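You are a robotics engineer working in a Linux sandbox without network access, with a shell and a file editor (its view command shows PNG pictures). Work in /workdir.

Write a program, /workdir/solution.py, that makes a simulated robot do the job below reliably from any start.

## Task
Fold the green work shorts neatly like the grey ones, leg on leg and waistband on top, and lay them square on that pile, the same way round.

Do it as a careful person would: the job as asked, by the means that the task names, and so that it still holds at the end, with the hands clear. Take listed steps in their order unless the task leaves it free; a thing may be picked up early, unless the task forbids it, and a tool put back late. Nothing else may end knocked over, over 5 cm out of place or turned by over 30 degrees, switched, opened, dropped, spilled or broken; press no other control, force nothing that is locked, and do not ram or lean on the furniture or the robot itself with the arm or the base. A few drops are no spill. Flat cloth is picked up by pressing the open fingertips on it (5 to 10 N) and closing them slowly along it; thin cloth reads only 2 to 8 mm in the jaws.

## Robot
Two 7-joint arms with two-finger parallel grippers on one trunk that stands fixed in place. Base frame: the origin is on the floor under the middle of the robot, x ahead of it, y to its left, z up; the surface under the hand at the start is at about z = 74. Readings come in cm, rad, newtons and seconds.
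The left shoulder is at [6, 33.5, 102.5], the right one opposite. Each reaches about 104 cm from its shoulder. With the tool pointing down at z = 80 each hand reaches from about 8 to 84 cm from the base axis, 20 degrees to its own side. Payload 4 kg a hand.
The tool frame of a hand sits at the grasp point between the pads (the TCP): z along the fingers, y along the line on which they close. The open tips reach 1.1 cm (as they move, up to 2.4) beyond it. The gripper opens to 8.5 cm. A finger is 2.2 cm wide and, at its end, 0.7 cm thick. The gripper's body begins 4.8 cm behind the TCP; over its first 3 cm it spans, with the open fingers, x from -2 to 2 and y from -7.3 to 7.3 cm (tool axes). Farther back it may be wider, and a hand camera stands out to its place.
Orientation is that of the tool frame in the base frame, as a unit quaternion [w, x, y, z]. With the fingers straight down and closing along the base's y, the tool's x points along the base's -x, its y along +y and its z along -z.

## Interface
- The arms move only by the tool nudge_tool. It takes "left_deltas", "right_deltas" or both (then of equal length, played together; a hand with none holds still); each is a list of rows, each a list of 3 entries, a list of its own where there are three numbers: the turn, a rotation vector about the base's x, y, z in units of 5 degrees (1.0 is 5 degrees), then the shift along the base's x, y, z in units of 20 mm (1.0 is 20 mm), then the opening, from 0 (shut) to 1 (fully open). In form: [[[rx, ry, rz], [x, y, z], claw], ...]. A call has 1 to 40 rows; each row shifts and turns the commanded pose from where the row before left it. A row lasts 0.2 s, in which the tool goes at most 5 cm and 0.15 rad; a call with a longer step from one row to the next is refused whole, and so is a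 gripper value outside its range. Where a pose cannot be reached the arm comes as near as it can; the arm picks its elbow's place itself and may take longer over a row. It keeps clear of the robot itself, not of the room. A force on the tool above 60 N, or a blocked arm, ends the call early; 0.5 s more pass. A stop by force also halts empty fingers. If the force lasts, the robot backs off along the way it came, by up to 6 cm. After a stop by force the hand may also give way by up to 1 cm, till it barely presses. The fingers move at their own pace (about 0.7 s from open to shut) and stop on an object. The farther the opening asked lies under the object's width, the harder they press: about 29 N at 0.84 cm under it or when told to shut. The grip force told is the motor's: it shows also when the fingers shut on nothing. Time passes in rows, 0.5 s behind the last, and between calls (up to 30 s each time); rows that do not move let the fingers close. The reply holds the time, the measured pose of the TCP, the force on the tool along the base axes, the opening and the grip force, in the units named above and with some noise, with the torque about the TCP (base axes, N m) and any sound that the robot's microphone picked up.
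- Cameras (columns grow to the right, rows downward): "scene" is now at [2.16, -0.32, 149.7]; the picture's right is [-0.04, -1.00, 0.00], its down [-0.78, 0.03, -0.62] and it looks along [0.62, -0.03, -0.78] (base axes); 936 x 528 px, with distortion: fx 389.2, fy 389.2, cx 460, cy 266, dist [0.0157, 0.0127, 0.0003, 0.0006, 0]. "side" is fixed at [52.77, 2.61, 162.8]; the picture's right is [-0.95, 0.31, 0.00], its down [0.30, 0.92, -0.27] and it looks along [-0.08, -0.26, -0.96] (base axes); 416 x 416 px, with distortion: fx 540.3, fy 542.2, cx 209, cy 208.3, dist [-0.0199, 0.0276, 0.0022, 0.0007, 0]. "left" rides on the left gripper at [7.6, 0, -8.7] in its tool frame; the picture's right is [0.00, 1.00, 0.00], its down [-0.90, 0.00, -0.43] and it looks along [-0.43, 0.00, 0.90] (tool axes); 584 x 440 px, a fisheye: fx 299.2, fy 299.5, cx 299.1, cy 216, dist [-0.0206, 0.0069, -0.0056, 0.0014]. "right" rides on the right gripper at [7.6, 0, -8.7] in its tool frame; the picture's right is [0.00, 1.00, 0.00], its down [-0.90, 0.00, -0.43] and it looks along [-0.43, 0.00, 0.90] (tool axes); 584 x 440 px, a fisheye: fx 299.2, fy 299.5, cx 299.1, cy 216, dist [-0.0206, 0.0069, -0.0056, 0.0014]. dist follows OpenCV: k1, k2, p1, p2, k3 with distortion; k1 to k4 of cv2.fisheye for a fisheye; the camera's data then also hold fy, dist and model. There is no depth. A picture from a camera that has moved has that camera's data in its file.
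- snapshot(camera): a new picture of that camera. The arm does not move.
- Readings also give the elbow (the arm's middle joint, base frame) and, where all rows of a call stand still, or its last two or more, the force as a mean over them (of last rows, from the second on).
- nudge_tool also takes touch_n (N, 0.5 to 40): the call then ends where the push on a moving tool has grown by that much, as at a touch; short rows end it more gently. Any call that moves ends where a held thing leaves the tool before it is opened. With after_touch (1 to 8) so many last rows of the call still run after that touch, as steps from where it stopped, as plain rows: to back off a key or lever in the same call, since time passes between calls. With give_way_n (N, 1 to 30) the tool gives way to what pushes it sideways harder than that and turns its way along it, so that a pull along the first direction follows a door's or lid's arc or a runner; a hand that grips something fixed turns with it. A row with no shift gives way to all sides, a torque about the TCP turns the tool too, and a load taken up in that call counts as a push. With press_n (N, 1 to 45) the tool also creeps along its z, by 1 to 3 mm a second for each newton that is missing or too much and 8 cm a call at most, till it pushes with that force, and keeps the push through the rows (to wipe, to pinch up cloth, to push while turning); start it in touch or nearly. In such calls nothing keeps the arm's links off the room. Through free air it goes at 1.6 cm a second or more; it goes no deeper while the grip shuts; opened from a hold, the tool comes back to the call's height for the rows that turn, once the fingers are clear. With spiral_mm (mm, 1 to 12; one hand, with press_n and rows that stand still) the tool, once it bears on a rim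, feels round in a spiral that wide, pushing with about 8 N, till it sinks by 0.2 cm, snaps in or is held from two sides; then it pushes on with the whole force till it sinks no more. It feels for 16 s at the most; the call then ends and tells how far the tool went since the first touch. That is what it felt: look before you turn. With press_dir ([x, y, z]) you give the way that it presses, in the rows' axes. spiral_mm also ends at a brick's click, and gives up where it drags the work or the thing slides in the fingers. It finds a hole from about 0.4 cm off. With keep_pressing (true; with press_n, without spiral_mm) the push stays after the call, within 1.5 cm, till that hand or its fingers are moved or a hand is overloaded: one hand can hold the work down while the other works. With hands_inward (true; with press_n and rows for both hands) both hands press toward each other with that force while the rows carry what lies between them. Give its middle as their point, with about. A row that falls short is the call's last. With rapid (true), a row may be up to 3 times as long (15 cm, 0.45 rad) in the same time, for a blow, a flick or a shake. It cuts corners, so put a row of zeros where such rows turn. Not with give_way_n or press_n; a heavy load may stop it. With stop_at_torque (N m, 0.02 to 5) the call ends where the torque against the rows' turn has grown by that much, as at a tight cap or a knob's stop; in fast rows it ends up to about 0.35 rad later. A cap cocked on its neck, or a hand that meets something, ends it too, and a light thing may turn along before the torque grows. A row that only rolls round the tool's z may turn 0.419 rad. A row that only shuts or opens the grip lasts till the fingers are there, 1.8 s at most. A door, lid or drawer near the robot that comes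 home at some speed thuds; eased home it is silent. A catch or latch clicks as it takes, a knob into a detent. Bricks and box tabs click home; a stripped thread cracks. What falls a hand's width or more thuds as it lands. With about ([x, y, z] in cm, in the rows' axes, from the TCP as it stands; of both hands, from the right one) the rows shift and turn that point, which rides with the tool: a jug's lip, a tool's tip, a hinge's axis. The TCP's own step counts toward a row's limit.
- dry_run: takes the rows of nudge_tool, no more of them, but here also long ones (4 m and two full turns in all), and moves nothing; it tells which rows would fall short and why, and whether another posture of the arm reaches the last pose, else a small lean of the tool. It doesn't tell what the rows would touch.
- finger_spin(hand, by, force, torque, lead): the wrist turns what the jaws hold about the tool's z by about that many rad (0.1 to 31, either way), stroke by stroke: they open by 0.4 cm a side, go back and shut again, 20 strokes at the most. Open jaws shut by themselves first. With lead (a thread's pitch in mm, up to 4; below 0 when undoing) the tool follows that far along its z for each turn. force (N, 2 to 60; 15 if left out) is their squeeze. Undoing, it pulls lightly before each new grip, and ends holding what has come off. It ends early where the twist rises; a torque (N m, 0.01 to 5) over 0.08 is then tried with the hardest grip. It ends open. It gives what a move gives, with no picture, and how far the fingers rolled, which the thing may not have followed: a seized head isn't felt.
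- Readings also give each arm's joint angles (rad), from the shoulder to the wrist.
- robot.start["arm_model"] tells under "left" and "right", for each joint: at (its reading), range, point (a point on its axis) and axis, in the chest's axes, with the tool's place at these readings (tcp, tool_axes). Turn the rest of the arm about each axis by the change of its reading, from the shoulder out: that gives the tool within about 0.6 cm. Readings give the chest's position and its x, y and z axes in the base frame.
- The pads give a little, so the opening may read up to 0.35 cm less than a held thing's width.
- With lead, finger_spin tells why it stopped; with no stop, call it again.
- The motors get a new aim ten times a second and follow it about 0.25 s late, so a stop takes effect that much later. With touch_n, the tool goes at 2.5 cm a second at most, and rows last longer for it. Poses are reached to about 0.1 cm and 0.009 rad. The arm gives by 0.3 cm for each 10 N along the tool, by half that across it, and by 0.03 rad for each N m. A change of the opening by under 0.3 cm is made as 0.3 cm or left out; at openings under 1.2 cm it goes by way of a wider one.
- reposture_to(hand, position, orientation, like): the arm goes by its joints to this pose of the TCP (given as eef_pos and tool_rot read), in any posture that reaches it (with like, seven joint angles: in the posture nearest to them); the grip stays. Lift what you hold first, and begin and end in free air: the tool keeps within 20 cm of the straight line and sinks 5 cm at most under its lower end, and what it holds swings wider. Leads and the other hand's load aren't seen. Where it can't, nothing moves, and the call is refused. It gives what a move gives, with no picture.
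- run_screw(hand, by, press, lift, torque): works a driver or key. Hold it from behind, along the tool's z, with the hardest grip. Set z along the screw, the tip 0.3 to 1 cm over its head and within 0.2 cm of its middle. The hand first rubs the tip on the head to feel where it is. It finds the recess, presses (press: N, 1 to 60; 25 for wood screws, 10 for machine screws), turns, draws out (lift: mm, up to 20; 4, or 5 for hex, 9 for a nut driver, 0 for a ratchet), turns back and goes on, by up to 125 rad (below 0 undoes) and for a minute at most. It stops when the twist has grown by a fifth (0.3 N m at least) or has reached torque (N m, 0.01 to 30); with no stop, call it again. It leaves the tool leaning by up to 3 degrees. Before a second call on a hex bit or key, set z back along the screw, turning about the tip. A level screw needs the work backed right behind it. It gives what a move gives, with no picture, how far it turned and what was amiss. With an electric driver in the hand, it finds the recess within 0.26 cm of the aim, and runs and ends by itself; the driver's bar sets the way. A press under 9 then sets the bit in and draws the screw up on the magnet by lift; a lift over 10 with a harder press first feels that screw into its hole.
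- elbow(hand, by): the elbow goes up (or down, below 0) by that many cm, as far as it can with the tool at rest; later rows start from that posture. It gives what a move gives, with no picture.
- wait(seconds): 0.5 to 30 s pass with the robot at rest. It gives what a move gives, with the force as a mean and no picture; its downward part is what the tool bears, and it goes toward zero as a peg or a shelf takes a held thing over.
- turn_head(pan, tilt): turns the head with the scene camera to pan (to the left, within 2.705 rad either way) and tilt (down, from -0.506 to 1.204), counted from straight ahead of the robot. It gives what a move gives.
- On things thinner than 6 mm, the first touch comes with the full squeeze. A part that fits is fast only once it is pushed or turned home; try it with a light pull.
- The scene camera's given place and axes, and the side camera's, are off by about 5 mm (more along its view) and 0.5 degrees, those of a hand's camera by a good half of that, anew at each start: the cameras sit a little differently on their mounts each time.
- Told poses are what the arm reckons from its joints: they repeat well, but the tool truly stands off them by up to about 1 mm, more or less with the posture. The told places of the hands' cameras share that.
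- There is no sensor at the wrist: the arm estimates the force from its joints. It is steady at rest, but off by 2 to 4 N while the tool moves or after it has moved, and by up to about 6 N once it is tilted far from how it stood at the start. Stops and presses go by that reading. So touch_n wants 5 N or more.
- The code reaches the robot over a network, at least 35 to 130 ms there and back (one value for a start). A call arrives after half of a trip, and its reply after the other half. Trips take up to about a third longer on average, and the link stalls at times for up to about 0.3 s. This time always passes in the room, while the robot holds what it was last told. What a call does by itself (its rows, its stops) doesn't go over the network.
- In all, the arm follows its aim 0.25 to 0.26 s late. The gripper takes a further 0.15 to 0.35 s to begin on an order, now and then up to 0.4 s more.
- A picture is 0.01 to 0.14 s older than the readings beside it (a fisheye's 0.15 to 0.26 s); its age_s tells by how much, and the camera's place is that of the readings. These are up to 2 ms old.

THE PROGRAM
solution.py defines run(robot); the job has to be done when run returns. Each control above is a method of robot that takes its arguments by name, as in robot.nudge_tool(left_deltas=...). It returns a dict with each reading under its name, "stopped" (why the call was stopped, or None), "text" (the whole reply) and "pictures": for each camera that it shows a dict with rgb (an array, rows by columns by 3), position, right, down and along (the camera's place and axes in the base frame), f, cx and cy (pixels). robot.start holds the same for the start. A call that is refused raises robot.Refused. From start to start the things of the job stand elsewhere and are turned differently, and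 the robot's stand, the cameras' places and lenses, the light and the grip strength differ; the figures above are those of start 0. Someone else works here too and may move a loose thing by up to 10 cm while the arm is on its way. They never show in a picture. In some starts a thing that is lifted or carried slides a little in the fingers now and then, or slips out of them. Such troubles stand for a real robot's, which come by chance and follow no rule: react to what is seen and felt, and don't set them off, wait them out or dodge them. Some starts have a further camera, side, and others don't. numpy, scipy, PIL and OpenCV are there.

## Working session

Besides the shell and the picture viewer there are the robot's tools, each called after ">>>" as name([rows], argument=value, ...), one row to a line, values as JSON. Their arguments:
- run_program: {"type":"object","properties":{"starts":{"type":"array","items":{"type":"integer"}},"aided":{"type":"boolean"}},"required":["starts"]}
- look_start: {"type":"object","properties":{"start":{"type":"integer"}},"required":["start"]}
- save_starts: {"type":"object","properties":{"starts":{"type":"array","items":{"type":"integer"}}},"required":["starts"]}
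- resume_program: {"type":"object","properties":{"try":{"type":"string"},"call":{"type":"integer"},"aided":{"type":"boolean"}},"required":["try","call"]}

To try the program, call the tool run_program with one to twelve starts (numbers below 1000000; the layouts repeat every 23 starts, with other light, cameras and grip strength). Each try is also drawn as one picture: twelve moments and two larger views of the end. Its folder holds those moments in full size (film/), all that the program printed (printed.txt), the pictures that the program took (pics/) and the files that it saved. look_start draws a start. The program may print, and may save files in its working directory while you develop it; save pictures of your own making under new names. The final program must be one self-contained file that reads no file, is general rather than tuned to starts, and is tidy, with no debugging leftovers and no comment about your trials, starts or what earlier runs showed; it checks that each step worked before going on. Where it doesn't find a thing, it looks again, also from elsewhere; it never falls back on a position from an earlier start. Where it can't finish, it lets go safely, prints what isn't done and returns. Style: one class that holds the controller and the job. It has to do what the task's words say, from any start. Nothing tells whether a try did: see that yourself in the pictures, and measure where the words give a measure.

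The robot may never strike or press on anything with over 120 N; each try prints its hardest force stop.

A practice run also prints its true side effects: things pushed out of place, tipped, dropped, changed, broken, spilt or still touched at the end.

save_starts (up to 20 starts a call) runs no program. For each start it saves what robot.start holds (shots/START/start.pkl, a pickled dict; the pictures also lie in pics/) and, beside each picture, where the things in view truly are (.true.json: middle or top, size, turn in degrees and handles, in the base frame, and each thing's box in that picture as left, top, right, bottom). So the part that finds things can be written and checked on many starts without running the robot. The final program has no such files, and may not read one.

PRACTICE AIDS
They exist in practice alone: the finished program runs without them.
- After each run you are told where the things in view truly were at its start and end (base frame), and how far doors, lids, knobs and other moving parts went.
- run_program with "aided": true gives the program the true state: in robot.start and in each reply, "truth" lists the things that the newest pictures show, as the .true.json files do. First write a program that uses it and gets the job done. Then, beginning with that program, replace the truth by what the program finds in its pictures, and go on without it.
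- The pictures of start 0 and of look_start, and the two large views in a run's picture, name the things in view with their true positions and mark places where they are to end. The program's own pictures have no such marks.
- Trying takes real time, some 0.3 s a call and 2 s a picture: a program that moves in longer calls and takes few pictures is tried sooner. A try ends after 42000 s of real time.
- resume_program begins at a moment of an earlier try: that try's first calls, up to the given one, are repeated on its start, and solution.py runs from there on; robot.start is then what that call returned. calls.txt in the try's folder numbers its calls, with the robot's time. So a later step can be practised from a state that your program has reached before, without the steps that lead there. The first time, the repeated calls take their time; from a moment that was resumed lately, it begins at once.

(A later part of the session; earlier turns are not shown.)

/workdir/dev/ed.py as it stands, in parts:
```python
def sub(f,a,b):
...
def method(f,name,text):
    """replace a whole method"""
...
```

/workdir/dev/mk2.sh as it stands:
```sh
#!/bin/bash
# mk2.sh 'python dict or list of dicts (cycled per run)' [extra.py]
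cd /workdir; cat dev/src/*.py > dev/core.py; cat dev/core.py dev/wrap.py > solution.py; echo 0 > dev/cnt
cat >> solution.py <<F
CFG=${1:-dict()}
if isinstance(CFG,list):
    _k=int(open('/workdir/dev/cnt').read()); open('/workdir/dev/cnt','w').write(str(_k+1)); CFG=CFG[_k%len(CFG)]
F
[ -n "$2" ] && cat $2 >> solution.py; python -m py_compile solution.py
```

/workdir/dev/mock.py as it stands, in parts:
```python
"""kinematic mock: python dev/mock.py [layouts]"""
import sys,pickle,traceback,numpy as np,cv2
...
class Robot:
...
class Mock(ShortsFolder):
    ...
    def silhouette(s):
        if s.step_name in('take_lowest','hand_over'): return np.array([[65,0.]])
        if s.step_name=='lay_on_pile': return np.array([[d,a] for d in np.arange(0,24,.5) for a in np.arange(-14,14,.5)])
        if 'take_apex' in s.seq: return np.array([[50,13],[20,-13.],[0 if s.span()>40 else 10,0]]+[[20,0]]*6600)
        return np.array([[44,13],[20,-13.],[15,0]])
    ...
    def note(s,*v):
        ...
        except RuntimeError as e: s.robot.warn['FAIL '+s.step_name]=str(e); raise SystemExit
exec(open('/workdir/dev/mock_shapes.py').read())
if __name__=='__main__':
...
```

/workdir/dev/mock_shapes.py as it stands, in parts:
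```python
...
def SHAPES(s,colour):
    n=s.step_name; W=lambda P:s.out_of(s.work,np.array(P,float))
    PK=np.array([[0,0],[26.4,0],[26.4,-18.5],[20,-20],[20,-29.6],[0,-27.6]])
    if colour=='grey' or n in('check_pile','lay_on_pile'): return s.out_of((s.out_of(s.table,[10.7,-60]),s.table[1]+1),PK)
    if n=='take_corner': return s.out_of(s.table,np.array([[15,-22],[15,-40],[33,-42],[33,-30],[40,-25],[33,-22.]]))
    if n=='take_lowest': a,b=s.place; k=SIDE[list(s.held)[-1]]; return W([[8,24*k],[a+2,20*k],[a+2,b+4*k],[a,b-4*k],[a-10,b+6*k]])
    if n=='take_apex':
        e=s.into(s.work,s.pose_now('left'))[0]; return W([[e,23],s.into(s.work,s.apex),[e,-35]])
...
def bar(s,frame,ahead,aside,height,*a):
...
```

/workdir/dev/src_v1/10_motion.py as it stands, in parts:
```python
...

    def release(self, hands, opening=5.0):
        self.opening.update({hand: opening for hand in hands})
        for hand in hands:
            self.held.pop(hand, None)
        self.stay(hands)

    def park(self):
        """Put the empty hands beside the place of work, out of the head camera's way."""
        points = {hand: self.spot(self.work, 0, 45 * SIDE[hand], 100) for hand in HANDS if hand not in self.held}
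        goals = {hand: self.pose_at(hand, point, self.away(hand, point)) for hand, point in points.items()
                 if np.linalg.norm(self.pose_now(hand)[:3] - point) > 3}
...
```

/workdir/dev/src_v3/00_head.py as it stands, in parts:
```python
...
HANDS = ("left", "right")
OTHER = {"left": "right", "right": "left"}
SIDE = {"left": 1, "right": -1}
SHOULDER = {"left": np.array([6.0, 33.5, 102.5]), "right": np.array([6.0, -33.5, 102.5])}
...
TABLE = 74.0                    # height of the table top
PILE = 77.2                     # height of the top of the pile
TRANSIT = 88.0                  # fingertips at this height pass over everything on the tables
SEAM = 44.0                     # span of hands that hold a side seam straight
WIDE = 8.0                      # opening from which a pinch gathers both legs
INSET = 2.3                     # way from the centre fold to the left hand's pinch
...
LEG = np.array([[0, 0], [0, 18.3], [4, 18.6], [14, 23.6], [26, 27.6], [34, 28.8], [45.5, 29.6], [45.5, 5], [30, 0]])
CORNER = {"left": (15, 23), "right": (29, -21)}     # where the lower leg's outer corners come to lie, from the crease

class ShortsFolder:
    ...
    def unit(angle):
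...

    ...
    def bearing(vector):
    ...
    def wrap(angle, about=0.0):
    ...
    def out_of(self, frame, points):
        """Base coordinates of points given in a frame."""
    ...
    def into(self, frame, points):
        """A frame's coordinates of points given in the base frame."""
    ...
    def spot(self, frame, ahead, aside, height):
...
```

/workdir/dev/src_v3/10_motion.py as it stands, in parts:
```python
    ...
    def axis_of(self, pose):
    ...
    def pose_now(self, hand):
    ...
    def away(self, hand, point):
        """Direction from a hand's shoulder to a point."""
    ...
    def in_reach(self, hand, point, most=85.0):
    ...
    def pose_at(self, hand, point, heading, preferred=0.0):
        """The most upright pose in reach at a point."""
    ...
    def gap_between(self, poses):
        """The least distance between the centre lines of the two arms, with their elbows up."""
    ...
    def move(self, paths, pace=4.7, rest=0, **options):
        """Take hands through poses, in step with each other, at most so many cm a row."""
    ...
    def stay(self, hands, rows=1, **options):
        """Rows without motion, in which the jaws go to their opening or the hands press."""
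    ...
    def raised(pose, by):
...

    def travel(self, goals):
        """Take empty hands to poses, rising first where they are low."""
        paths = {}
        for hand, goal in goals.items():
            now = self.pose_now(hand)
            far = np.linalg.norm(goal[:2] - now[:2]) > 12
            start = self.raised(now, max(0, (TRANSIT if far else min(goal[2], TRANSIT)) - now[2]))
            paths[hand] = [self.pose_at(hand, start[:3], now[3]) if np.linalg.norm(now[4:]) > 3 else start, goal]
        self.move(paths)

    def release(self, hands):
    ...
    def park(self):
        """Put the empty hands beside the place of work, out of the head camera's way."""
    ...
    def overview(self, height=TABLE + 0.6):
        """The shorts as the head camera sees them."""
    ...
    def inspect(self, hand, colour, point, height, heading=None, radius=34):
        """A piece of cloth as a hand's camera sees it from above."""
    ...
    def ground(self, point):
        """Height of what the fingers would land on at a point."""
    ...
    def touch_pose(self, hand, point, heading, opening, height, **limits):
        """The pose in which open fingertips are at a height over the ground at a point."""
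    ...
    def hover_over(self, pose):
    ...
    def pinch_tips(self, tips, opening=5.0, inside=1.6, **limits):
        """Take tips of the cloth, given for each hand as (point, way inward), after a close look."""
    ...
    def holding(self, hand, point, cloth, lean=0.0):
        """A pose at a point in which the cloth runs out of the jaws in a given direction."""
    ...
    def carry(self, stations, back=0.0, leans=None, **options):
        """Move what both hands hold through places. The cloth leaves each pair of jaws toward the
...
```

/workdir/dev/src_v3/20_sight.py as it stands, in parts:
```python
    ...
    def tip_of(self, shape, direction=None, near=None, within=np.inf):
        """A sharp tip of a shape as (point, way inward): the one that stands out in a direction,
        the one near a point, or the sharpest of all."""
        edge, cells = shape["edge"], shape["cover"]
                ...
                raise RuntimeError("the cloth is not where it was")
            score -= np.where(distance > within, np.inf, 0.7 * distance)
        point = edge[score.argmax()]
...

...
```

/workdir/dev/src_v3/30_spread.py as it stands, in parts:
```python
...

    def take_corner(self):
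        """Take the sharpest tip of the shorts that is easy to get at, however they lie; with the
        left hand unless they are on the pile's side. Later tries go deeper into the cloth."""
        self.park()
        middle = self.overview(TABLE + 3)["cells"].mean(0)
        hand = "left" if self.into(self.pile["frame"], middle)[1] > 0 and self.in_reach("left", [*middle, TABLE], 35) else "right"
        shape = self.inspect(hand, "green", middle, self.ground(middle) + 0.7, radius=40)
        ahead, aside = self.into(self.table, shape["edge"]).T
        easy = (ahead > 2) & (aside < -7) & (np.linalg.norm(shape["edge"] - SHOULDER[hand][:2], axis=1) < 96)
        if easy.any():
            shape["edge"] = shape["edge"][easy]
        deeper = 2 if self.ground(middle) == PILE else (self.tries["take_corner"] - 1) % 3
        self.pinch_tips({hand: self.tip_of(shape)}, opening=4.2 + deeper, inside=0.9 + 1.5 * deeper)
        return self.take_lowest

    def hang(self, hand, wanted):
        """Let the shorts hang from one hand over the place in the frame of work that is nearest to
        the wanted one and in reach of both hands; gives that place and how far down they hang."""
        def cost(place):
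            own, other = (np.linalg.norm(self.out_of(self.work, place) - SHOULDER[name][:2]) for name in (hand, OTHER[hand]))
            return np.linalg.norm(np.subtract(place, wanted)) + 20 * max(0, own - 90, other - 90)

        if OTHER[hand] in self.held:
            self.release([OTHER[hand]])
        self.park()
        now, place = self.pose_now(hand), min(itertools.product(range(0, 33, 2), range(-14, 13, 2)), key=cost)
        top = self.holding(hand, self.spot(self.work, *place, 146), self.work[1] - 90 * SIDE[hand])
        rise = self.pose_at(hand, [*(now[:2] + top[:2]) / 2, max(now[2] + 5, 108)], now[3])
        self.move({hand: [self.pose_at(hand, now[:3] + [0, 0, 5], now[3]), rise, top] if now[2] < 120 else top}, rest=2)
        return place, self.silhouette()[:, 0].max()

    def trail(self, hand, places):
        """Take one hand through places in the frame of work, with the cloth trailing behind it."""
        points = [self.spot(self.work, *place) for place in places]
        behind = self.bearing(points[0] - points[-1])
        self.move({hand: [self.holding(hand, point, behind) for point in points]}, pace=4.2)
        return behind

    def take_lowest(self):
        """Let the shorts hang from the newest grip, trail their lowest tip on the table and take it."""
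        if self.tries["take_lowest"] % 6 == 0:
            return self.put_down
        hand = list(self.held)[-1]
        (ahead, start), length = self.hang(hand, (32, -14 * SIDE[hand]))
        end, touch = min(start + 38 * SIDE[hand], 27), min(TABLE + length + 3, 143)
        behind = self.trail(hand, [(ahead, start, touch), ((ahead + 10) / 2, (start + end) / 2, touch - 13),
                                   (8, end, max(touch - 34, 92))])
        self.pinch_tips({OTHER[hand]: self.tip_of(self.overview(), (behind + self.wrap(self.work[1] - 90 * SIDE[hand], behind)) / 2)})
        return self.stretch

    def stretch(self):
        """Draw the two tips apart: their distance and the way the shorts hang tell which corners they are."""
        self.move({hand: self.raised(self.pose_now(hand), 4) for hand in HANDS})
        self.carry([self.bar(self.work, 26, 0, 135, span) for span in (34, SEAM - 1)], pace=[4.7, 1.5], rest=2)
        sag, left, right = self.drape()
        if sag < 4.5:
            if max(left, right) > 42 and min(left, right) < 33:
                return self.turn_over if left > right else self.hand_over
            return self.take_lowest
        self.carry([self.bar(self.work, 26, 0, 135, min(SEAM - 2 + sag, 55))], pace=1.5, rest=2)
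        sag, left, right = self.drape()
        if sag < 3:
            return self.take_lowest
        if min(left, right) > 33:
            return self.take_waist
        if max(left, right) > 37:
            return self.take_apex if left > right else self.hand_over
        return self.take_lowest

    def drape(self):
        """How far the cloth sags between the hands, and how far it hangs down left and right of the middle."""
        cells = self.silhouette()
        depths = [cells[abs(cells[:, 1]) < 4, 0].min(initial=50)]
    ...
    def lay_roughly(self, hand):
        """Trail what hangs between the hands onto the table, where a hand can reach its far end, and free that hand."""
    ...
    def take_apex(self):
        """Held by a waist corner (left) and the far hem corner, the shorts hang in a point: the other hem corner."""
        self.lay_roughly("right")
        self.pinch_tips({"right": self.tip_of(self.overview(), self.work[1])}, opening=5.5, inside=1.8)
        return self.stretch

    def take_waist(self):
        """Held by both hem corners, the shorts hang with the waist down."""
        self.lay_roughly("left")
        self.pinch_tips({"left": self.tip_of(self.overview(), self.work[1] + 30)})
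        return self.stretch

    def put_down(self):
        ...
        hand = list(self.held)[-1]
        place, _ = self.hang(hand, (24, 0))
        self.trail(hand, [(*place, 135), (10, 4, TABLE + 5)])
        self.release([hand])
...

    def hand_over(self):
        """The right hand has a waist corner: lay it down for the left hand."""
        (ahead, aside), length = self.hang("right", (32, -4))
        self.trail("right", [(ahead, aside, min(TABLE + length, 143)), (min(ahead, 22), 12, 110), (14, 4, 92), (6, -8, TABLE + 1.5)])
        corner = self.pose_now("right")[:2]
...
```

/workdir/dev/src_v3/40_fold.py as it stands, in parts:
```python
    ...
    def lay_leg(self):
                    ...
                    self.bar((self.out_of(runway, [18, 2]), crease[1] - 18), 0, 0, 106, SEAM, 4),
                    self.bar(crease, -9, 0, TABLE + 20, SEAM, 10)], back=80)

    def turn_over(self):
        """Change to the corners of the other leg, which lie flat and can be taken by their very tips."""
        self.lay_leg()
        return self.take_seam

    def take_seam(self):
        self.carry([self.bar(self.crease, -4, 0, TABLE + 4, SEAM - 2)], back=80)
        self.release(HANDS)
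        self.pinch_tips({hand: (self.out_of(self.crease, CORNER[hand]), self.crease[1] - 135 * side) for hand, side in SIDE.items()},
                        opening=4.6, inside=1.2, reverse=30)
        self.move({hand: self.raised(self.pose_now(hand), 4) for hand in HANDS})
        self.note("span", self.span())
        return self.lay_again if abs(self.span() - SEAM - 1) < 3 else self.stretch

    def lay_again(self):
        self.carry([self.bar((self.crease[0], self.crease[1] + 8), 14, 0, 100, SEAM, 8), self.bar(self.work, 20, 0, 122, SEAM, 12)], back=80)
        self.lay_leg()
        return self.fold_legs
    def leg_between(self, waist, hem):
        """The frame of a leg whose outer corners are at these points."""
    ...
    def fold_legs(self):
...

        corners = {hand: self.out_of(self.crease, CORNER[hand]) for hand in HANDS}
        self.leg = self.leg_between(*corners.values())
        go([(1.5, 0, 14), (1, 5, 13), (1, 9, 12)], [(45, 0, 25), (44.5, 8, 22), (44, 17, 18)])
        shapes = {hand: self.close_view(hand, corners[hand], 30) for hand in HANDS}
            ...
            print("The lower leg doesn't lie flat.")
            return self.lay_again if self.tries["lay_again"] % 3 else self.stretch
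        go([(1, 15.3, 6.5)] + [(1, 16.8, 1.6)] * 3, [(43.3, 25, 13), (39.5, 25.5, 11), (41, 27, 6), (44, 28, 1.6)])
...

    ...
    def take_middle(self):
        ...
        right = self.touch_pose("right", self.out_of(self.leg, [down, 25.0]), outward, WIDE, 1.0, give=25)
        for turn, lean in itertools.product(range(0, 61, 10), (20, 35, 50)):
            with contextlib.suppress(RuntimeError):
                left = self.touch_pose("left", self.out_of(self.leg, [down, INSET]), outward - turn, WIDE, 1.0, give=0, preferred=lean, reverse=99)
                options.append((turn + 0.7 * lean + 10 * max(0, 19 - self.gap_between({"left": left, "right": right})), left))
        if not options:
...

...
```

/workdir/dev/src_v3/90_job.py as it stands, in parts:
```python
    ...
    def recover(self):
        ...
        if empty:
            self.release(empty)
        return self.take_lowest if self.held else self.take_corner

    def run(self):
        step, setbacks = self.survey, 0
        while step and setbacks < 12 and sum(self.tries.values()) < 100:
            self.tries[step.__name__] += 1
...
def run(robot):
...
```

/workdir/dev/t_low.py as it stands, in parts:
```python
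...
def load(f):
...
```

```bash
cd /workdir/dev; cat > z.py <<'E'
from ed import *
method('m','travel','''
    def travel(self, goals):
        """Take empty hands to poses, rising first where they are low."""
        paths = {}
        for hand, goal in goals.items():
            now = self.pose_now(hand)
            far = np.linalg.norm(goal[:2] - now[:2]) > 12
            paths[hand] = [self.raised(now, max(0, (TRANSIT if far else min(goal[2], TRANSIT)) - now[2])), goal]
        self.move(paths)
''')
method('m','release','''
    def release(self, hands, opening=5.0):
        self.opening.update({hand: opening for hand in hands})
        for hand in hands:
            self.held.pop(hand, None)
        self.stay(hands)

    def lift(self, by):
        self.move({hand: self.raised(self.pose_now(hand), by) for hand in self.held})
''')
method('p','take_corner','''
    def take_corner(self):
        """Take the sharpest tip of the shorts that is easy to get at, however they lie; with the
        left hand unless they are on the pile's side. Later tries go deeper into the cloth, where
        a narrow pinch takes the top layer alone."""
        self.park()
        middle = self.overview(TABLE + 3)["cells"].mean(0)
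        hand = "left" if self.into(self.pile["frame"], middle)[1] > 0 and self.in_reach("left", [*middle, TABLE], 35) else "right"
        shape = self.inspect(hand, "green", middle, self.ground(middle) + 0.7, radius=40)
        ahead, aside = self.into(self.table, shape["edge"]).T
        easy = (ahead > 2) & (aside < -7) & (np.linalg.norm(shape["edge"] - SHOULDER[hand][:2], axis=1) < 96)
        if easy.any():
            shape["edge"] = shape["edge"][easy]
        attempt = self.tries["take_corner"] % 3
        opening, inside = (4.2 + 0.5 * attempt, 4.2) if self.ground(middle) == PILE else [(6.2, 3.9), (4.2, 0.9), (5.2, 2.4)][attempt]
        self.pinch_tips({hand: self.tip_of(shape)}, opening, inside)
        return self.take_lowest
''')
method('p','hang','''
    def hang(self, hand, wanted):
        """Let the shorts hang from one hand over the place on the table that is nearest to the
        wanted one and in reach of both hands; gives that place and how far down they hang."""
        def cost(place):
            own, other = (np.linalg.norm(self.out_of(self.table, place) - SHOULDER[name][:2]) for name in (hand, OTHER[hand]))
            return np.linalg.norm(np.subtract(place, wanted)) + 20 * max(0, own - 93, other - 88)

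        if OTHER[hand] in self.held:
            self.release([OTHER[hand]])
        self.park()
        now, place = self.pose_now(hand), np.array(min(itertools.product(range(16, 46), range(-50, -17)), key=cost))
        top = self.holding(hand, self.spot(self.table, *place, 146), self.table[1] - 90 * SIDE[hand])
        rise = self.pose_at(hand, [*(now[:2] + top[:2]) / 2, max(now[2] + 5, 108)], now[3])
        self.move({hand: [self.raised(now, 5), rise, top] if now[2] < 120 else top}, rest=2)
        return place, self.silhouette()[:, 0].max()
''')
method('p','trail','''
    def trail(self, hand, places):
        """Take one hand through places over the table, with the cloth trailing behind it."""
        points = [self.spot(self.table, *place) for place in places]
        behind = self.bearing(points[0] - points[-1])
        self.move({hand: [self.holding(hand, point, behind) for point in points]}, pace=4.2)
        return behind
''')
method('p','take_lowest','''
    def take_lowest(self):
        """Let the shorts hang from the newest grip, trail their lowest tip on the table and take it.
        The hand goes farther than it sinks, so that the tip doesn't stay tucked under."""
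        if self.tries["take_lowest"] % 6 == 0:
            return self.put_down
        hand = list(self.held)[-1]
        start, length = self.hang(hand, (42, -34 - 16 * SIDE[hand]))
        end = np.array([16, min(start[1] + 40 * SIDE[hand], -7)])
        touch, drop = min(TABLE + length + 2, 143), np.clip(np.linalg.norm(end - start) - 15, 20, 30)
        behind = self.trail(hand, [(*start, touch), (*(start + end) / 2, touch - 0.38 * drop), (*end, max(touch - drop, 92))])
        tip = self.tip_of(self.overview(), (behind + self.wrap(self.table[1] - 90 * SIDE[hand], behind)) / 2,
                          near=self.out_of(self.table, start), within=26)
        self.pinch_tips({OTHER[hand]: tip}, inside=1.6 if self.tries["take_lowest"] % 3 else 3.5)
        return self.stretch
''')
method('p','stretch','''
    def stretch(self):
        """Draw the two tips apart: how far the cloth sags between them and to which side its bulk
        hangs tell which corners they are."""
        first = np.clip(self.span(), 24, 34)
        self.lift(4)
        self.carry([self.bar(self.work, 26, 0, 135, first)])
        self.carry([self.bar(self.work, 26, 0, 135, SEAM - 1)], pace=1.5, rest=2, touch_n=12)
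        if self.span() < SEAM - 3:
            return self.take_lowest
        down, aside = self.silhouette().T
        taut = down[abs(aside) < 4].min(initial=50) < 5
        self.note("drape", self.span(), down[abs(aside) < 4].min(initial=50), down.max(), aside[down > min(32, down.max() - 1)].mean(), len(down) / 4)
        if down.max() < (50 if taut else 42):
            return self.take_lowest
        bulk = aside[down > 32].mean()
        if taut:
            return self.turn_over if bulk > -3 else self.hand_over
        if abs(bulk) < 6.3:
            return self.take_waist
        return self.take_apex if bulk > 0 else self.hand_over
''')
method('p','drape','')
sub('p','''        self.lay_roughly("right")
''','''        if self.tries["take_apex"] % 3 == 0:
            return self.take_lowest
        self.lay_roughly("right")
''')
sub('p','''        self.lay_roughly("left")
''','''        if self.tries["take_waist"] % 3 == 0:
            return self.take_lowest
        self.lay_roughly("left")
''')
sub('p','''self.hang(hand, (24, 0))
        self.trail(hand, [(*place, 135), (10, 4, TABLE + 5)])''','''self.hang(hand, (38, -34))
        self.trail(hand, [(*place, 135), (22, -28, TABLE + 5)])''')
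sub('p','''self.hang("right", (32, -4))
        self.trail("right", [(ahead, aside, min(TABLE + length, 143)), (min(ahead, 22), 12, 110), (14, 4, 92), (6, -8, TABLE + 1.5)])''',
'''self.hang("right", (45, -38))
        self.trail("right", [(ahead, aside, min(TABLE + length, 143)), (min(ahead, 35), -22, 110), (26, -30, 92), (18, -42, TABLE + 1.5)])''')
sub('s','''np.inf, 0.7 * distance)''','''np.inf, 0.7 * distance * (direction is None))''')
sub('s','''the one that stands out in a direction,
        the one near a point, or the sharpest of all."""''','''the one that stands out in a direction,
        else the one near a point, else the sharpest of all."""''')
sub('f','''TABLE + 20, SEAM, 10)], back=80)
''','''TABLE + 20, SEAM, 10)], back=80)
        self.leg = self.leg_between(*self.out_of(crease, LANDING))
''')
sub('h','''CORNER = {"left": (15, 23), "right": (29, -21)}     # where the lower leg's outer corners come to lie, from the crease''',
'''CORNER = {"left": LEG[1], "right": LEG[6]}      # the ends of the side seam, by the hand that takes them
LANDING = [[15, 23], [29, -21]]                 # where those of the lower leg come to lie, from the crease''')
method('f','take_seam','''
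    def take_seam(self):
        """Put the held seam down, well in from the table's edge, and take the other one."""
        ahead = max(-4, 8 - self.into(self.table, self.out_of(self.crease, [0, 20]))[0])
        self.carry([self.bar((self.out_of(self.crease, [ahead, 20]), self.crease[1] + 13), 0, -20.5, TABLE + 4, 41)], back=80)
        self.release(HANDS)
        self.pinch_tips({hand: (self.out_of(self.leg, CORNER[hand]), self.crease[1] - 135 * side) for hand, side in SIDE.items()},
                        opening=4.6, inside=1.2, reverse=30)
        self.lift(4)
        self.note("span", self.span())
        return self.lay_again if abs(self.span() - SEAM - 1) < 3 else self.stretch
''')
sub('f','''        corners = {hand: self.out_of(self.crease, CORNER[hand]) for hand in HANDS}
        self.leg = self.leg_between(*corners.values())
''','''        corners = {hand: self.out_of(self.leg, CORNER[hand]) for hand in HANDS}
''')
sub('f','''return self.lay_again if self.tries["lay_again"] % 3 else self.stretch''','''return self.take_seam''')
sub('f','''itertools.product(range(0, 61, 10), (20, 35, 50))''','''itertools.product(range(0, 71, 10), (20, 28, 36))''')
sub('f','''max(0, 19 - self.gap''','''max(0, 16.5 - self.gap''')
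method('f','lay_on_pile','''
    def descent(self, span):
        """Places for both hands that trail the hanging fold onto the pile, waistband first. Where the
        left arm is too short for the pile's far end they come in at a slant, and the right hand lags
        behind, higher up, by as much as keeps the cloth square to the pile."""
        pile, turn = self.pile["frame"], self.wrap(self.held["left"])
        aside = -INSET - 0.3 - 0.02 * turn
        ends = dict(zip(HANDS, self.out_of(pile, [[WIDE / 2 * np.cos(np.radians(turn)) - 0.4, aside], [WIDE / 2 - 0.5, aside - span]])))
        nearer = (ends["left"] - way * self.unit(self.away("left", ends["left"])) for way in np.arange(0, 4, 0.25))
        ends["left"] = next((end for end in nearer if self.in_reach("left", [*end, PILE + 2.3])), ends["left"])
        for slant in range(0, 50, 2):
            along, far = self.unit(pile[1] + slant), self.unit(slant) @ [self.pile["length"] - 1.8, INSET]
            if self.in_reach("left", [*ends["left"] + far * along, 105]):
                break
        lags = {"left": 0, "right": span * np.sin(np.radians(slant))}
        self.note("swing", slant, self.into(pile, ends["left"]))
        return [{hand: np.array([*ends[hand] + max(0, way + lag) * along, PILE + np.interp(way + lag, [0, 6, 16, 25, 60], [2.3, 9.8, 16.5, 24.3, 59.3])])
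                 for hand, lag in lags.items()}
                for way in (far, 16, 6, 0, min(0, 6 - lags["right"]), -lags["right"])]

    def lay_on_pile(self):
        """Lift the fold, so that the shorts hang doubled, carry them over and lay them on the pile."""
        def on_the_way(share, height):
            place = start["left"][:2] + share * (over["left"] - start["left"])[:2]
            rise = share * (over["right"] - over["left"])[2]
            first, last = (self.bearing(ends["right"] - ends["left"]) for ends in (start, over))
            ridge = np.sqrt(span ** 2 - rise ** 2) * self.unit(first + share * self.wrap(last - first))
            return {"left": np.array([*place, height]), "right": np.array([*place + ridge, height + rise])}

        start, span = {hand: self.pose_now(hand)[:3] for hand in HANDS}, self.span() - 1
        stations = self.descent(span)
        over = stations[0]
        self.lift(2.5)
        self.carry([on_the_way(*stage) for stage in ((0, 81), (0, 90), (0.2, 102), (0.5, 105), (0.75, 105), (1, 105))],
                   leans={"left": 42, "right": 8}, pace=3.5, rest=3)
        cells = self.silhouette()
        self.note("parcel", cells[:, 0].max(), len(cells) / 4)
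        if cells[:, 0].max() - (over["right"] - over["left"])[2] / 2 > self.pile["length"] + 5:
            raise RuntimeError("the fold has fallen open")
        self.carry(stations, leans={"left": 30, "right": 8}, pace=3)
        self.release(HANDS, 3.5)
        self.move({hand: self.hover_over(self.pose_now(hand)) for hand in HANDS})
        return self.check_pile
''')
sub('j','''            self.release(empty)
''','''            self.release(empty)
        for hand in empty:
            if self.pose_now(hand)[2] < TRANSIT:
                with contextlib.suppress(RuntimeError):
                    self.move({hand: self.hover_over(self.pose_now(hand))})
''')
E
python z.py; cd ..; python - <<'E'
s=open('dev/mock_shapes.py').read()
a=s.index("    if n=='take_lowest'"); b=s.index("    if n=='take_apex'")
s=s[:a]+"    if n=='take_lowest': a,b=s.place; k=SIDE[list(s.held)[-1]]; return s.out_of(s.table,np.array([[16,b+38*k],[a-6,b+30*k],[a-2,b+10*k],[a-2,b+2*k],[a-12,b+10*k]],float))\n"+s[b:]
open('dev/mock_shapes.py','w').write(s)
s=open('dev/mock.py').read()
s=s.replace("np.array([[50,13],[20,-13.],[0 if s.span()>40 else 10,0]]+[[20,0]]*6600)","np.array([[54,13],[20,-13.],[0 if s.span()>40 else 10,0]]+[[20,0]]*6600)")
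open('dev/mock.py','w').write(s)
E
bash dev/mk2.sh "dict(fails=3,until=330)"; python dev/mock.py; python dev/t_gap.py take_middle,lay_on_pile 8 22
```

```text
0 t=139 check_pile [12, -34, 6, 53] [42, -50] [-20, 36, 16] [0, 3, -3] take_middle.gap=14 lay_on_pile.gap=16
1 t=140 check_pile [15, -35, 12, 54] [42, -50] [-30, 36, 17] [0, 3, -3] take_middle.gap=15 lay_on_pile.gap=16
2 t=142 check_pile [20, -36, 20, 52] [41, -48] [-60, 36, 18] [0, 2, -4] take_middle.gap=15 lay_on_pile.gap=16 check_pile.gap=16
3 t=138 check_pile [12, -34, 6, 56] [42, -50] [-10, 28, 16] [0, 4, -3] take_middle.gap=14 lay_on_pile.gap=15
4 t=140 check_pile [23, -34, 6, 58] [42, -50] [-10, 36, 17] [0, 4, -3] take_lowest.l.steep=96 stretch.l.steep=95 take_middle.gap=16 lay_on_pile.gap=17
5 t=139 check_pile [7, -32, 0, 51] [26, -50] [-30, 36, 11] [0, 3, -3] take_middle.gap=11 lay_on_pile.gap=11
6 t=137 check_pile [9, -33, 2, 51] [42, -50] [0, 20, 21] [0, 4, -3]
7 t=139 check_pile [12, -34, 6, 56] [42, -50] [-20, 36, 16] [0, 3, -3] take_middle.gap=14 lay_on_pile.gap=15
8 t=144 check_pile [13, -34, 20, 43] [30, -38] [-70, 36, 18] [24, 0, -3] take_middle.gap=15 lay_on_pile.gap=16
9 t=140 check_pile [13, -34, 6, 58] [42, -50] [-30, 36, 17] [0, 3, -3] take_middle.gap=16 lay_on_pile.gap=17
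10 t=141 check_pile [11, -34, 6, 52] [40, -47] [-40, 36, 16] [0, 3, -3] take_middle.gap=14 lay_on_pile.gap=15
11 t=139 check_pile [21, -34, 6, 57] [42, -50] [-20, 28, 16] [0, 3, -3] take_lowest.l.steep=91 stretch.l.steep=91 take_middle.gap=14 lay_on_pile.gap=15
12 t=138 check_pile [11, -33, 4, 56] [42, -50] [-20, 36, 18] [0, 3, -3] take_middle.gap=16
13 t=139 check_pile [19, -34, 6, 57] [42, -50] [-10, 36, 18] [0, 4, -3] take_lowest.l.steep=90 stretch.l.steep=89 take_middle.gap=16
14 t=140 check_pile [22, -35, 14, 54] [42, -50] [-30, 36, 16] [0, 3, -3] turn_over.r.steep=89 lay_again.r.steep=89 take_middle.gap=14 lay_on_pile.gap=15
15 t=137 check_pile [14, -34, 6, 55] [42, -50] [0, 20, 16] [0, 4, -3] take_middle.gap=14 lay_on_pile.gap=15
16 t=139 check_pile [23, -33, 2, 59] [42, -50] [0, 20, 19] [0, 4, -3] take_lowest.l.steep=99 stretch.l.steep=99 lay_on_pile.r.steep=91 check_pile.r.steep=91 check_pile.l.steep=88
17 t=136 check_pile [13, -34, 6, 53] [42, -50] [0, 20, 18] [0, 4, -3] take_middle.gap=16
18 t=139 check_pile [10, -33, 0, 54] [35, -50] [-40, 36, 16] [0, 3, -3] take_lowest.l.steep=91 stretch.l.steep=91 take_middle.gap=16 lay_on_pile.gap=15
19 t=141 check_pile [14, -36, 20, 46] [35, -44] [-50, 36, 16] [10, 2, -4] take_middle.gap=14 lay_on_pile.gap=15 check_pile.gap=17
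20 t=140 check_pile [15, -36, 20, 49] [38, -46] [-50, 28, 16] [0, 2, -4] take_middle.gap=14 lay_on_pile.gap=15
21 t=140 check_pile [14, -35, 18, 47] [37, -46] [-40, 28, 16] [0, 3, -3] take_middle.gap=14 lay_on_pile.gap=16
22 t=142 check_pile [15, -35, 18, 49] [36, -44] [-60, 36, 17] [10, 2, -4] survey.r.steep=103 take_middle.gap=15 lay_on_pile.gap=16
# 8
take_mid [ 48.   4. 100. -35.  -0.  -0.] w[ 48.   4. 133.] [ 48. -37. 100.  14.   3.  -0.] w[ 47. -37. 134.] 41
take_mid [ 48.   4. 100. -35.  -0.  -0.] w[ 48.   4. 133.] [ 62. -35.  80.  14.   0.   0.] w[ 62. -35. 113.] 39
take_mid [ 48.   4. 100. -35.   0.   0.] w[ 48.   4. 133.] [ 62. -35.  80.  14.   0.  -0.] w[ 62. -35. 113.] 39
take_mid [ 40. -41.  81. -56.  20. -30.] w[ 29. -24. 108.] [ 62. -35.  80.  14.   0.  -0.] w[ 62. -35. 113.] 15
take_mid [ 40. -41.  75. -56.  20. -30.] w[ 29. -24. 102.] [ 62. -35.  74.  14.   0.   0.] w[ 62. -35. 107.] 18
lay_on_p [ 40. -41.  77. -56.  20. -30.] w[ 29. -24. 104.] [ 62. -35.  76.  14.   0.   0.] w[ 62. -35. 110.] 17
lay_on_p [ 40. -41.  81. -56.  18. -38.] w[ 31. -20. 106.] [ 61. -35.  81.  14.   8.  -0.] w[ 57. -35. 114.] 22
lay_on_p [ 40. -41.  90. -56.  18. -38.] w[ 31. -20. 115.] [ 61. -35.  90.  14.   8.  -0.] w[ 57. -35. 123.] 20
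lay_on_p [ 43. -44. 102. -72.  18. -38.] w[ 34. -24. 127.] [ 65. -45. 104.  -2.   8.  -2.] w[ 60. -44. 137.] 16
lay_on_p [ 48. -50. 105. -97.  24. -47.] w[ 36. -26. 125.] [ 67. -60. 109. -27.  16.  -7.] w[ 58. -56. 141.] 19
lay_on_p [  51.  -55.  105. -118.   30.  -59.] w[ 38. -28. 119.] [ 65. -70. 111. -48.  19. -12.] w[ 55. -64. 142.] 22
lay_on_p [  55.  -60.  105. -138.   39.  -73.] w[ 40. -31. 109.] [ 63. -78. 114. -68.  20. -16.] w[ 51. -69. 144.] 22
lay_on_p [  55.  -60.  100. -138.   38.  -72.] w[ 40. -31. 105.] [ 64. -81. 109. -68.  19. -16.] w[ 53. -72. 139.] 24
lay_on_p [  48.  -62.   94. -138.   31.  -70.] w[ 35. -32. 101.] [ 57. -83. 101. -68.  10. -10.] w[ 51. -77. 134.] 24
lay_on_p [  39.  -65.   87. -138.   23.  -69.] w[ 28. -34.  97.] [ 47. -85.  93. -68.   5.  -6.] w[ 44. -82. 126.] 21
lay_on_p [  33.  -66.   80. -138.   19.  -71.] w[ 25. -35.  89.] [ 41. -87.  89. -68.   4.  -7.] w[ 39. -83. 122.] 20
lay_on_p [  33.  -66.   80. -145.   19.  -71.] w[ 25. -35.  89.] [ 38. -88.  87. -75.   4.  -7.] w[ 36. -84. 120.] 20
lay_on_p [  33.  -66.   80. -160.   19.  -71.] w[ 25. -35.  89.] [ 33. -90.  80. -90.   3.  -7.] w[ 31. -85. 113.] 20
lay_on_p [  30.  -57.   86. -160.   19.  -71.] w[ 22. -26.  96.] [ 32. -88.  93. -90.   3.  -7.] w[ 30. -84. 126.] 19
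# 22
take_mid [ 44.  12. 100. -30.   0.  -0.] w[ 44.  12. 133.] [ 48. -29. 100.  18.   6.   1.] w[ 45. -30. 133.] 41
take_mid [ 44.  12. 100. -30.   0.  -0.] w[ 44.  12. 133.] [ 63. -27.  80.  18.   0.   0.] w[ 63. -27. 113.] 40
take_mid [ 44.  12. 100. -30.   0.   0.] w[ 44.  12. 133.] [ 63. -27.  80.  18.   0.   0.] w[ 63. -27. 113.] 40
take_mid [ 42. -34.  81. -42.  27. -24.] w[ 27. -21. 108.] [ 63. -27.  80.  18.   0.   0.] w[ 63. -27. 113.] 15
take_mid [ 42. -34.  75. -42.  27. -24.] w[ 27. -21. 102.] [ 63. -27.  74.  18.   0.   0.] w[ 63. -27. 107.] 17
lay_on_p [ 42. -34.  77. -42.  27. -24.] w[ 27. -21. 104.] [ 63. -27.  76.  18.   0.   0.] w[ 63. -27. 110.] 16
lay_on_p [ 42. -34.  81. -42.  20. -37.] w[ 31. -14. 106.] [ 62. -27.  81.  18.   8.   1.] w[ 58. -27. 114.] 22
lay_on_p [ 42. -34.  90. -42.  20. -37.] w[ 31. -14. 115.] [ 62. -27.  90.  18.   8.   1.] w[ 58. -27. 123.] 22
lay_on_p [ 45. -38. 102. -61.  20. -37.] w[ 35. -19. 127.] [ 67. -39. 103.  -1.   8.  -1.] w[ 63. -38. 136.] 18
lay_on_p [ 51. -45. 105. -89.  23. -41.] w[ 39. -24. 128.] [ 70. -56. 107. -29.  15.  -5.] w[ 61. -53. 139.] 20
lay_on_p [  56.  -51.  105. -113.   32.  -53.] w[ 41. -25. 121.] [ 69. -68. 108. -53.  18. -10.] w[ 59. -62. 139.] 21
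lay_on_p [  61.  -56.  105. -137.   43.  -71.] w[ 43. -28. 109.] [ 65. -77. 109. -77.  19. -14.] w[ 55. -69. 139.] 21
lay_on_p [  61.  -56.  101. -137.   42.  -69.] w[ 44. -28. 106.] [ 66. -78. 105. -77.  17. -13.] w[ 56. -71. 136.] 22
lay_on_p [  52.  -58.   94. -137.   32.  -62.] w[ 38. -30. 105.] [ 57. -79.  97. -77.   6.  -5.] w[ 54. -76. 130.] 22
lay_on_p [  42.  -59.   87. -137.   21.  -55.] w[ 32. -32. 104.] [ 47. -80.  90. -77.   5.  -6.] w[ 44. -77. 123.] 22
lay_on_p [  36.  -60.   80. -137.   17.  -53.] w[ 28. -34.  98.] [ 41. -81.  84. -77.   5.  -6.] w[ 38. -77. 117.] 20
lay_on_p [  36.  -60.   80. -137.   17.  -53.] w[ 28. -34.  98.] [ 41. -81.  84. -77.   5.  -6.] w[ 38. -77. 117.] 20
lay_on_p [  36.  -60.   80. -147.   17.  -53.] w[ 28. -34.  98.] [ 37. -82.  80. -87.   4.  -7.] w[ 35. -78. 113.] 21
lay_on_p [  34.  -52.   89. -147.   17.  -53.] w[ 25. -26. 108.] [ 37. -81.  93. -87.   4.  -7.] w[ 34. -77. 126.] 20
```

```bash
cd /workdir/dev; cat > z.py <<'E'
from ed import *
sub('p','''        end = np.array([16, min(start[1] + 40 * SIDE[hand], -7)])
''','''        ends = np.column_stack([np.arange(16, 40), np.full(24, min(start[1] + 40 * SIDE[hand], -7))])
        end = ends[np.linalg.norm(self.out_of(self.table, ends) - SHOULDER[hand][:2], axis=1).clip(0, 44).argmax()]
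''')
sub('f','''PILE + np.interp(way + lag, [0, 6, 16, 25, 60], [2.3, 9.8, 16.5, 24.3, 59.3])])''','''PILE + np.interp(way + lag, [0, 6, 16, 25, 60], heights)])''')
sub('f','''        self.note("swing",''','''        heights = [2.3 + 0.06 * slant, 9.8, 16.5, 24.3, 59.3]
        self.note("swing",''')
E
python z.py; cd ..; bash dev/mk2.sh "dict(fails=3,until=330)"; cat > dev/t_opt.py <<'E'
import sys; sys.path.insert(0,'/workdir/dev')
from mock import *
np.set_printoptions(suppress=True,precision=0,linewidth=200)
def tm(s):
    down, outward = s.pile["length"] - 1.0, s.leg[1] + 90
    for rt in (0,15,30):
      right = s.touch_pose("right", s.out_of(s.leg, [down, 25.0]), outward+rt, WIDE, 1.0, give=25 if rt==0 else 0); print('right',right,right[3]-outward)
      for lean in (20,28,36,44,50):
        o=[]
        for turn in range(0,91,10):
            try:
                left = s.touch_pose("left", s.out_of(s.leg, [down, INSET]), outward - turn, WIDE, 1.0, give=0, preferred=lean, reverse=99)
                sh=SHOULDER['left']; w=left[:3]-33.35*s.axis_of(left); sp=np.linalg.norm(w-sh)
                pitch=np.arcsin((w[2]-sh[2])/sp)+np.arccos(min(1,(sp**2+42**2-31.4**2)/(2*sp*42))); e=sh+42*np.array([*np.cos(pitch)*s.unit(s.away('left',w)),np.sin(pitch)])
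                o.append('%2.0f/%2.0f/%2.0f'%(np.linalg.norm(left[4:]),s.gap_between({'left':left,'right':right}),np.degrees(np.arccos((w-e)@s.axis_of(left)/31.4))))
            except RuntimeError: o.append('   --   ')
        print(lean,*o,sep='  ')
Mock.take_middle=tm
for n in map(int,sys.argv[1:]):
    print('#',n); r=Robot(n); c=Mock(r); r.c=c; c.n=n; c.notes=[]; c.seq=[]; c.run()
E
python dev/t_opt.py 5 2; python dev/mock.py 4 11 16 18
```

```text
# 5
right [71. 35. 75. 36. 38. 28.] -1.4210854715202004e-14
20  20/ 2/25  20/ 4/19  20/ 5/14  20/ 6/ 9  20/ 7/ 5  20/ 7/ 0  20/ 7/ 4  20/ 8/ 9  20/ 8/14  20/ 7/19
28  28/ 3/28  28/ 5/23  28/ 7/20  28/ 9/18  28/10/17  28/10/17  28/10/17  28/10/17  28/10/19  28/ 9/23
36  36/ 5/35  36/ 8/32  36/10/31  36/11/33  36/12/34  36/13/35  36/12/35  36/12/33  36/12/31  36/11/32
44  44/ 6/43  44/ 9/42  44/12/44  44/14/49  42/14/49  40/14/45  42/14/49  44/14/50  44/13/45  44/12/42
50  50/ 7/49  50/10/50  50/13/54  50/15/61  42/14/49  40/14/45  42/14/49  48/14/58  50/14/55  50/13/50
right [71. 35. 75. 51. 29. 36.] 14.999999999999986
20  20/ 8/25  20/ 9/19  20/11/14  20/12/ 9  20/12/ 5  20/13/ 0  20/13/ 4  20/13/ 9  20/12/14  20/12/19
28  28/ 8/28  28/11/23  28/13/20  28/14/18  28/15/17  28/15/17  28/14/17  28/14/17  28/14/19  28/13/23
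36  36/10/35  36/13/32  36/15/31  36/16/33  36/16/34  36/16/35  36/16/35  36/15/33  36/15/31  36/14/32
44  44/11/43  44/14/42  44/16/44  44/16/49  42/16/49  40/16/45  42/16/49  44/16/50  44/16/45  44/15/42
50  50/11/49  50/14/50  50/16/54  50/16/61  42/16/49  40/16/45  42/16/49  48/16/58  50/16/55  50/15/50
right [71. 35. 75. 66. 21. 47.] 29.999999999999986
20  20/13/25  20/15/19  20/16/14  20/16/ 9  20/16/ 5  20/16/ 0  20/16/ 4  20/16/ 9  20/15/14  20/15/19
28  28/14/28  28/16/23  28/17/20  28/17/18  28/17/17  28/17/17  28/17/17  28/16/17  28/16/19  28/16/23
36  36/14/35  36/17/32  36/17/31  36/17/33  36/17/34  36/17/35  36/17/35  36/17/33  36/17/31  36/16/32
44  44/15/43  44/17/42  44/17/44  44/17/49  42/17/49  40/17/45  42/17/49  44/17/50  44/17/45  44/17/42
50  50/16/49  50/17/50  50/17/54  50/17/61  42/17/49  40/17/45  42/17/49  48/17/58  50/17/55  50/17/50
# 2
right [ 62. -24.  74.  20.   0.   0.] -7.105427357601002e-15
20     --     20/10/73  20/10/64  20/11/57  20/12/50  20/13/44  20/14/40  20/16/37  20/17/35  20/18/36
28     --     28/ 9/72  28/ 9/61  28/10/51  28/12/42  28/14/34  28/16/27  28/17/21  28/19/19  28/21/20
36     --     36/ 8/72  36/ 9/59  36/10/48  36/12/38  36/15/28  36/18/19  36/20/11  36/22/ 3  36/23/ 7
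44     --     44/ 8/74  44/ 9/61  44/11/49  44/14/39  44/17/30  44/20/22  44/23/17  44/23/14  44/23/15
50     --     50/ 8/77  50/ 9/63  50/12/51  50/15/42  50/18/34  50/22/29  50/23/27  50/23/26  50/23/26
right [ 62. -24.  74.  35.   0.   0.] 14.999999999999993
20     --     20/10/73  20/10/64  20/11/57  20/12/50  20/13/44  20/14/40  20/16/37  20/17/35  20/18/36
28     --     28/ 9/72  28/ 9/61  28/10/51  28/12/42  28/14/34  28/16/27  28/17/21  28/19/19  28/21/20
36     --     36/ 8/72  36/ 9/59  36/10/48  36/12/38  36/15/28  36/18/19  36/20/11  36/22/ 3  36/23/ 7
44     --     44/ 8/74  44/ 9/61  44/11/49  44/14/39  44/17/30  44/20/22  44/23/17  44/23/14  44/23/15
50     --     50/ 8/77  50/ 9/63  50/12/51  50/15/42  50/18/34  50/22/29  50/23/27  50/23/26  50/23/26
right [ 62. -24.  74.  50.   0.   0.] 29.999999999999993
20     --     20/10/73  20/10/64  20/11/57  20/12/50  20/13/44  20/14/40  20/16/37  20/17/35  20/18/36
28     --     28/ 9/72  28/ 9/61  28/10/51  28/12/42  28/14/34  28/16/27  28/17/21  28/19/19  28/21/20
36     --     36/ 8/72  36/ 9/59  36/10/48  36/12/38  36/15/28  36/18/19  36/20/11  36/22/ 3  36/23/ 7
44     --     44/ 8/74  44/ 9/61  44/11/49  44/14/39  44/17/30  44/20/22  44/23/17  44/23/14  44/23/15
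50     --     50/ 8/77  50/ 9/63  50/12/51  50/15/42  50/18/34  50/22/29  50/23/27  50/23/26  50/23/26
4 t=139 check_pile [23, -34, 6, 58] [42, -50] [-10, 36, 17] [0, 4, -3] take_middle.gap=16 lay_on_pile.gap=17
11 t=138 check_pile [21, -34, 6, 57] [42, -50] [-20, 28, 16] [0, 3, -3] take_middle.gap=14 lay_on_pile.gap=15
16 t=138 check_pile [23, -33, 2, 59] [42, -50] [0, 20, 19] [0, 4, -3] stretch.l.steep=90 lay_on_pile.r.steep=91 check_pile.r.steep=91 check_pile.l.steep=88
18 t=139 check_pile [10, -33, 0, 54] [35, -50] [-40, 36, 16] [0, 3, -3] stretch.l.steep=91 take_middle.gap=16 lay_on_pile.gap=15
```

```bash
cd /workdir; grep -n -A8 "take_middle" runs/064_start2/log.txt | cut -c1-330; cat dev/arms.py; for s in 0 2 3 4 7 9 18 19 22; do c=$(grep "== lay_on_pile" runs/064_start$s/log.txt | head -1 | awk '{print $5}'); python - <<E
import pickle,numpy as np
n,st=pickle.load(open('runs/064_start$s/ck$c.pkl','rb')); r=st['reading']
print($s,np.round(r['left_joint angles'],2),np.round(r['left_elbow']),np.round(r['right_joint angles'],2))
E
grep -A2 "== lay_on_pile" runs/064_start$s/log.txt | sed -n 3p | cut -c1-150; done; python - <<E
import pickle,numpy as np
n,st=pickle.load(open('runs/064_start2/ck117.pkl','rb')); r=st['reading']
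print(r['text'])
E
```

```text
151:== take_middle at call 111 t=238
152-   # middle -50.0 50.0 18.3
153-  112 t=241/3576  r [63.7, -24.2, 82.4] F[0, 2, 0] g8.05  
154-  113 t=246/3585  l [40.6, -31.1, 82.7] F[0, 1, 0] g7.99  
155-  114 t=248/3602  l [40.9, -31.0, 76.6] F[2, -1, 0] g7.99 r [63.7, -24.2, 76.3] F[0, -1, 0] g8.05  
156-  115 t=250/3619 P l [40.9, -31.0, 76.0] F[1, 0, 5] g8.05 r [63.8, -24.2, 75.7] F[-2, 0, 7] g8.12  
157-  116 t=253/3678 P l [41.4, -30.9, 76.6] F[0, 0, -5] g0.49 r [63.8, -24.2, 76.9] F[-4, 2, 11] g0.69  
158-== lay_on_pile at call 116 t=253
159-   # swing 0 [3.5, -2.8]
import sys,pickle,numpy as np
sys.path.insert(0,'/workdir/dev')
from core import *
def segs(r,h):
    q=r[h+'_tool_rot']; M=Rotation.from_quat([*q[1:],q[0]]); p=np.array(r[h+'_eef_pos']); e=np.array(r[h+'_elbow']); w=p+M.apply([0,0,-30.95])
    return dict(upper=(SHOULDER[h],e),fore=(e,w),wrist=(w,p+M.apply([0,0,-14])),hand=(p+M.apply([0,0,-14]),p),cam=(p+M.apply([7.6,0,-8.7]),p+M.apply([8,0,-11])))
def dist(a,b):
    t=np.linspace(0,1,25)[:,None]; A=a[0]+t*(a[1]-a[0]); B=b[0]+t*(b[1]-b[0]); return np.linalg.norm(A[:,None]-B,axis=2).min()
def report(r,n=5):
    L,R=segs(r,'left'),segs(r,'right'); return sorted((round(dist(L[a],R[b]),1),a,b) for a in L for b in R)[:n]
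if __name__=='__main__':
  for f in sys.argv[1:]:
    o=pickle.load(open(f,'rb')); r=o[1]['reading'] if isinstance(o,tuple) else o['reading']; print(f,[(float(a),b,c) for a,b,c in report(r)])
    for h in HANDS: s=segs(r,h); print('  ',h,'tcp',r[h+'_eef_pos'],'wrist',s['wrist'][0].round(),'elbow',r[h+'_elbow'],'cam',s['cam'][0].round(),r[h+'_joint angles'])
0 [ 1.38  0.9   0.56  1.91 -0.1  -0.04 -0.71] [ 13.   1. 128.] [ 0.3   1.27 -0.48  0.61  0.48  1.32 -0.35]
  147 t=291/4347  l [46.6, -8.6, 78.5] F[0, 3, -2] g0.48 r [68.8, -4.6, 78.7] F[0, -1, -1] g0.84  
2 [ 1.71  1.2   0.74  1.51  1.2   0.06 -2.24] [  1.  -6. 117.] [ 0.17  0.94  0.04  1.31 -0.05  0.9   0.23]
  117 t=253/3692  l [41.6, -30.6, 76.8] F[8, -1, 5] g0.43 r [63.7, -24.2, 77.0] F[2, 0, 2] g0.69 stopped in row 1 (left hand): the force on the tool p
3 [ 1.46  0.9   0.57  1.89  0.74  0.12 -1.74] [ 10.  -0. 128.] [ 0.29  1.21 -0.46  0.75  0.45  1.24 -0.41]
  112 t=233/3600  l [44.8, -8.2, 78.7] F[1, 1, 0] g0.61 r [66.9, -4.8, 78.6] F[3, 0, -1] g0.65  
4 [ 1.44  0.91  0.76  2.12  0.62 -0.11 -1.64] [ 11.  -0. 128.] [ 0.63  1.23  0.01  0.63  0.06  1.06 -0.3 ]
  81 t=170/2700  l [46.8, 3.7, 78.7] F[2, 0, 1] g0.61 r [67.8, 9.8, 78.4] F[-1, 1, 0] g0.97  
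7 [ 1.38  0.91  0.6   1.91  0.32 -0.02 -1.16] [ 13.   0. 128.] [ 0.41  1.25 -0.14  0.58  0.14  1.28 -0.22]
  115 t=221/3640  l [47.5, -7.5, 78.6] F[1, -1, -1] g0.4 r [69.3, -2.6, 78.5] F[0, 1, -2] g0.76  
9 [ 1.51  1.02  0.53  1.99 -1.18 -0.4   0.01] [  9.  -3. 124.] [ 0.45  1.26 -0.28  0.59  0.3   1.25 -0.18]
  79 t=158/2407  l [47.0, -5.6, 78.0] F[0, -2, -3] g0.31 r [67.9, 2.1, 78.8] F[-3, -1, -2] g0.65  
18 [ 0.62  0.74  0.08  2.29 -0.35 -0.5  -0.  ] [ 30.  17. 133.] [ 0.82  1.3   0.2   0.61 -0.18  0.73 -0.04]
  79 t=159/2390  l [50.3, 12.6, 78.5] F[0, 1, -2] g0.55 r [67.8, 24.4, 78.2] F[2, 0, 1] g0.65  
19 [ 1.65  1.1   0.49  1.56  1.63  0.26 -2.53] [  4.  -5. 121.] [ 0.2   0.88  0.23  1.46 -0.24  0.83  0.25]
22 [ 1.22  1.06 -0.08  1.54  1.95  0.62 -2.43] [ 19.  -1. 123.] [-0.18  1.06 -0.67  1.26  0.69  1.04 -0.29]
  81 t=170/2678  l [41.8, -30.1, 77.8] F[1, 0, -1] g0.47 r [63.7, -25.4, 78.9] F[2, 0, 0] g0.68  
clock: 253.4
left_eef_pos: [41.58, -30.58, 76.83]
left_tool_rot: [0.102, 0.876, -0.235, 0.408]
left_wrist_force: [7.7, -0.8, 4.8]
left_moment: [0.1, 0.55, -0.04]
left_finger_gap: 0.43
left_grip_force: 33.2
left_joint angles: [1.658, 1.155, 0.658, 1.506, 1.211, 0.12, -2.178]
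left_elbow: [3.28, -5.59, 119.11]
right_eef_pos: [63.69, -24.22, 77.01]
right_tool_rot: [-0.003, 0.986, 0.169, -0.001]
right_wrist_force: [1.6, 0.5, 2.2]
right_moment: [-0.02, 0.51, 0.17]
right_finger_gap: 0.69
right_grip_force: 25.6
right_joint angles: [0.166, 0.932, 0.04, 1.311, -0.049, 0.902, 0.229]
right_elbow: [39.4, -27.9, 127.6]
left joints allow a turn about the tool's z of: [5.411, -0.175]
right joints allow a turn about the tool's z of: [3.84, -3.491]
the left forearm leant on something, up to 161 N
chest position: [0.07, 0.01, 102.49]
chest axes: [[1.0, 0.0, -0.0007], [0.0, 1.0, -0.0002], [0.0007, 0.0002, 1.0]]
head pan, tilt: [-0.473, 0.604]
hardest press of base, trunk or arm so far: 109 N
stops so far: 1, the hardest at 205 N
stopped in row 1 (left hand): the force on the tool passed its limit at 205 N (the readings are from after the stop); the commanded pose is now the measured one
```

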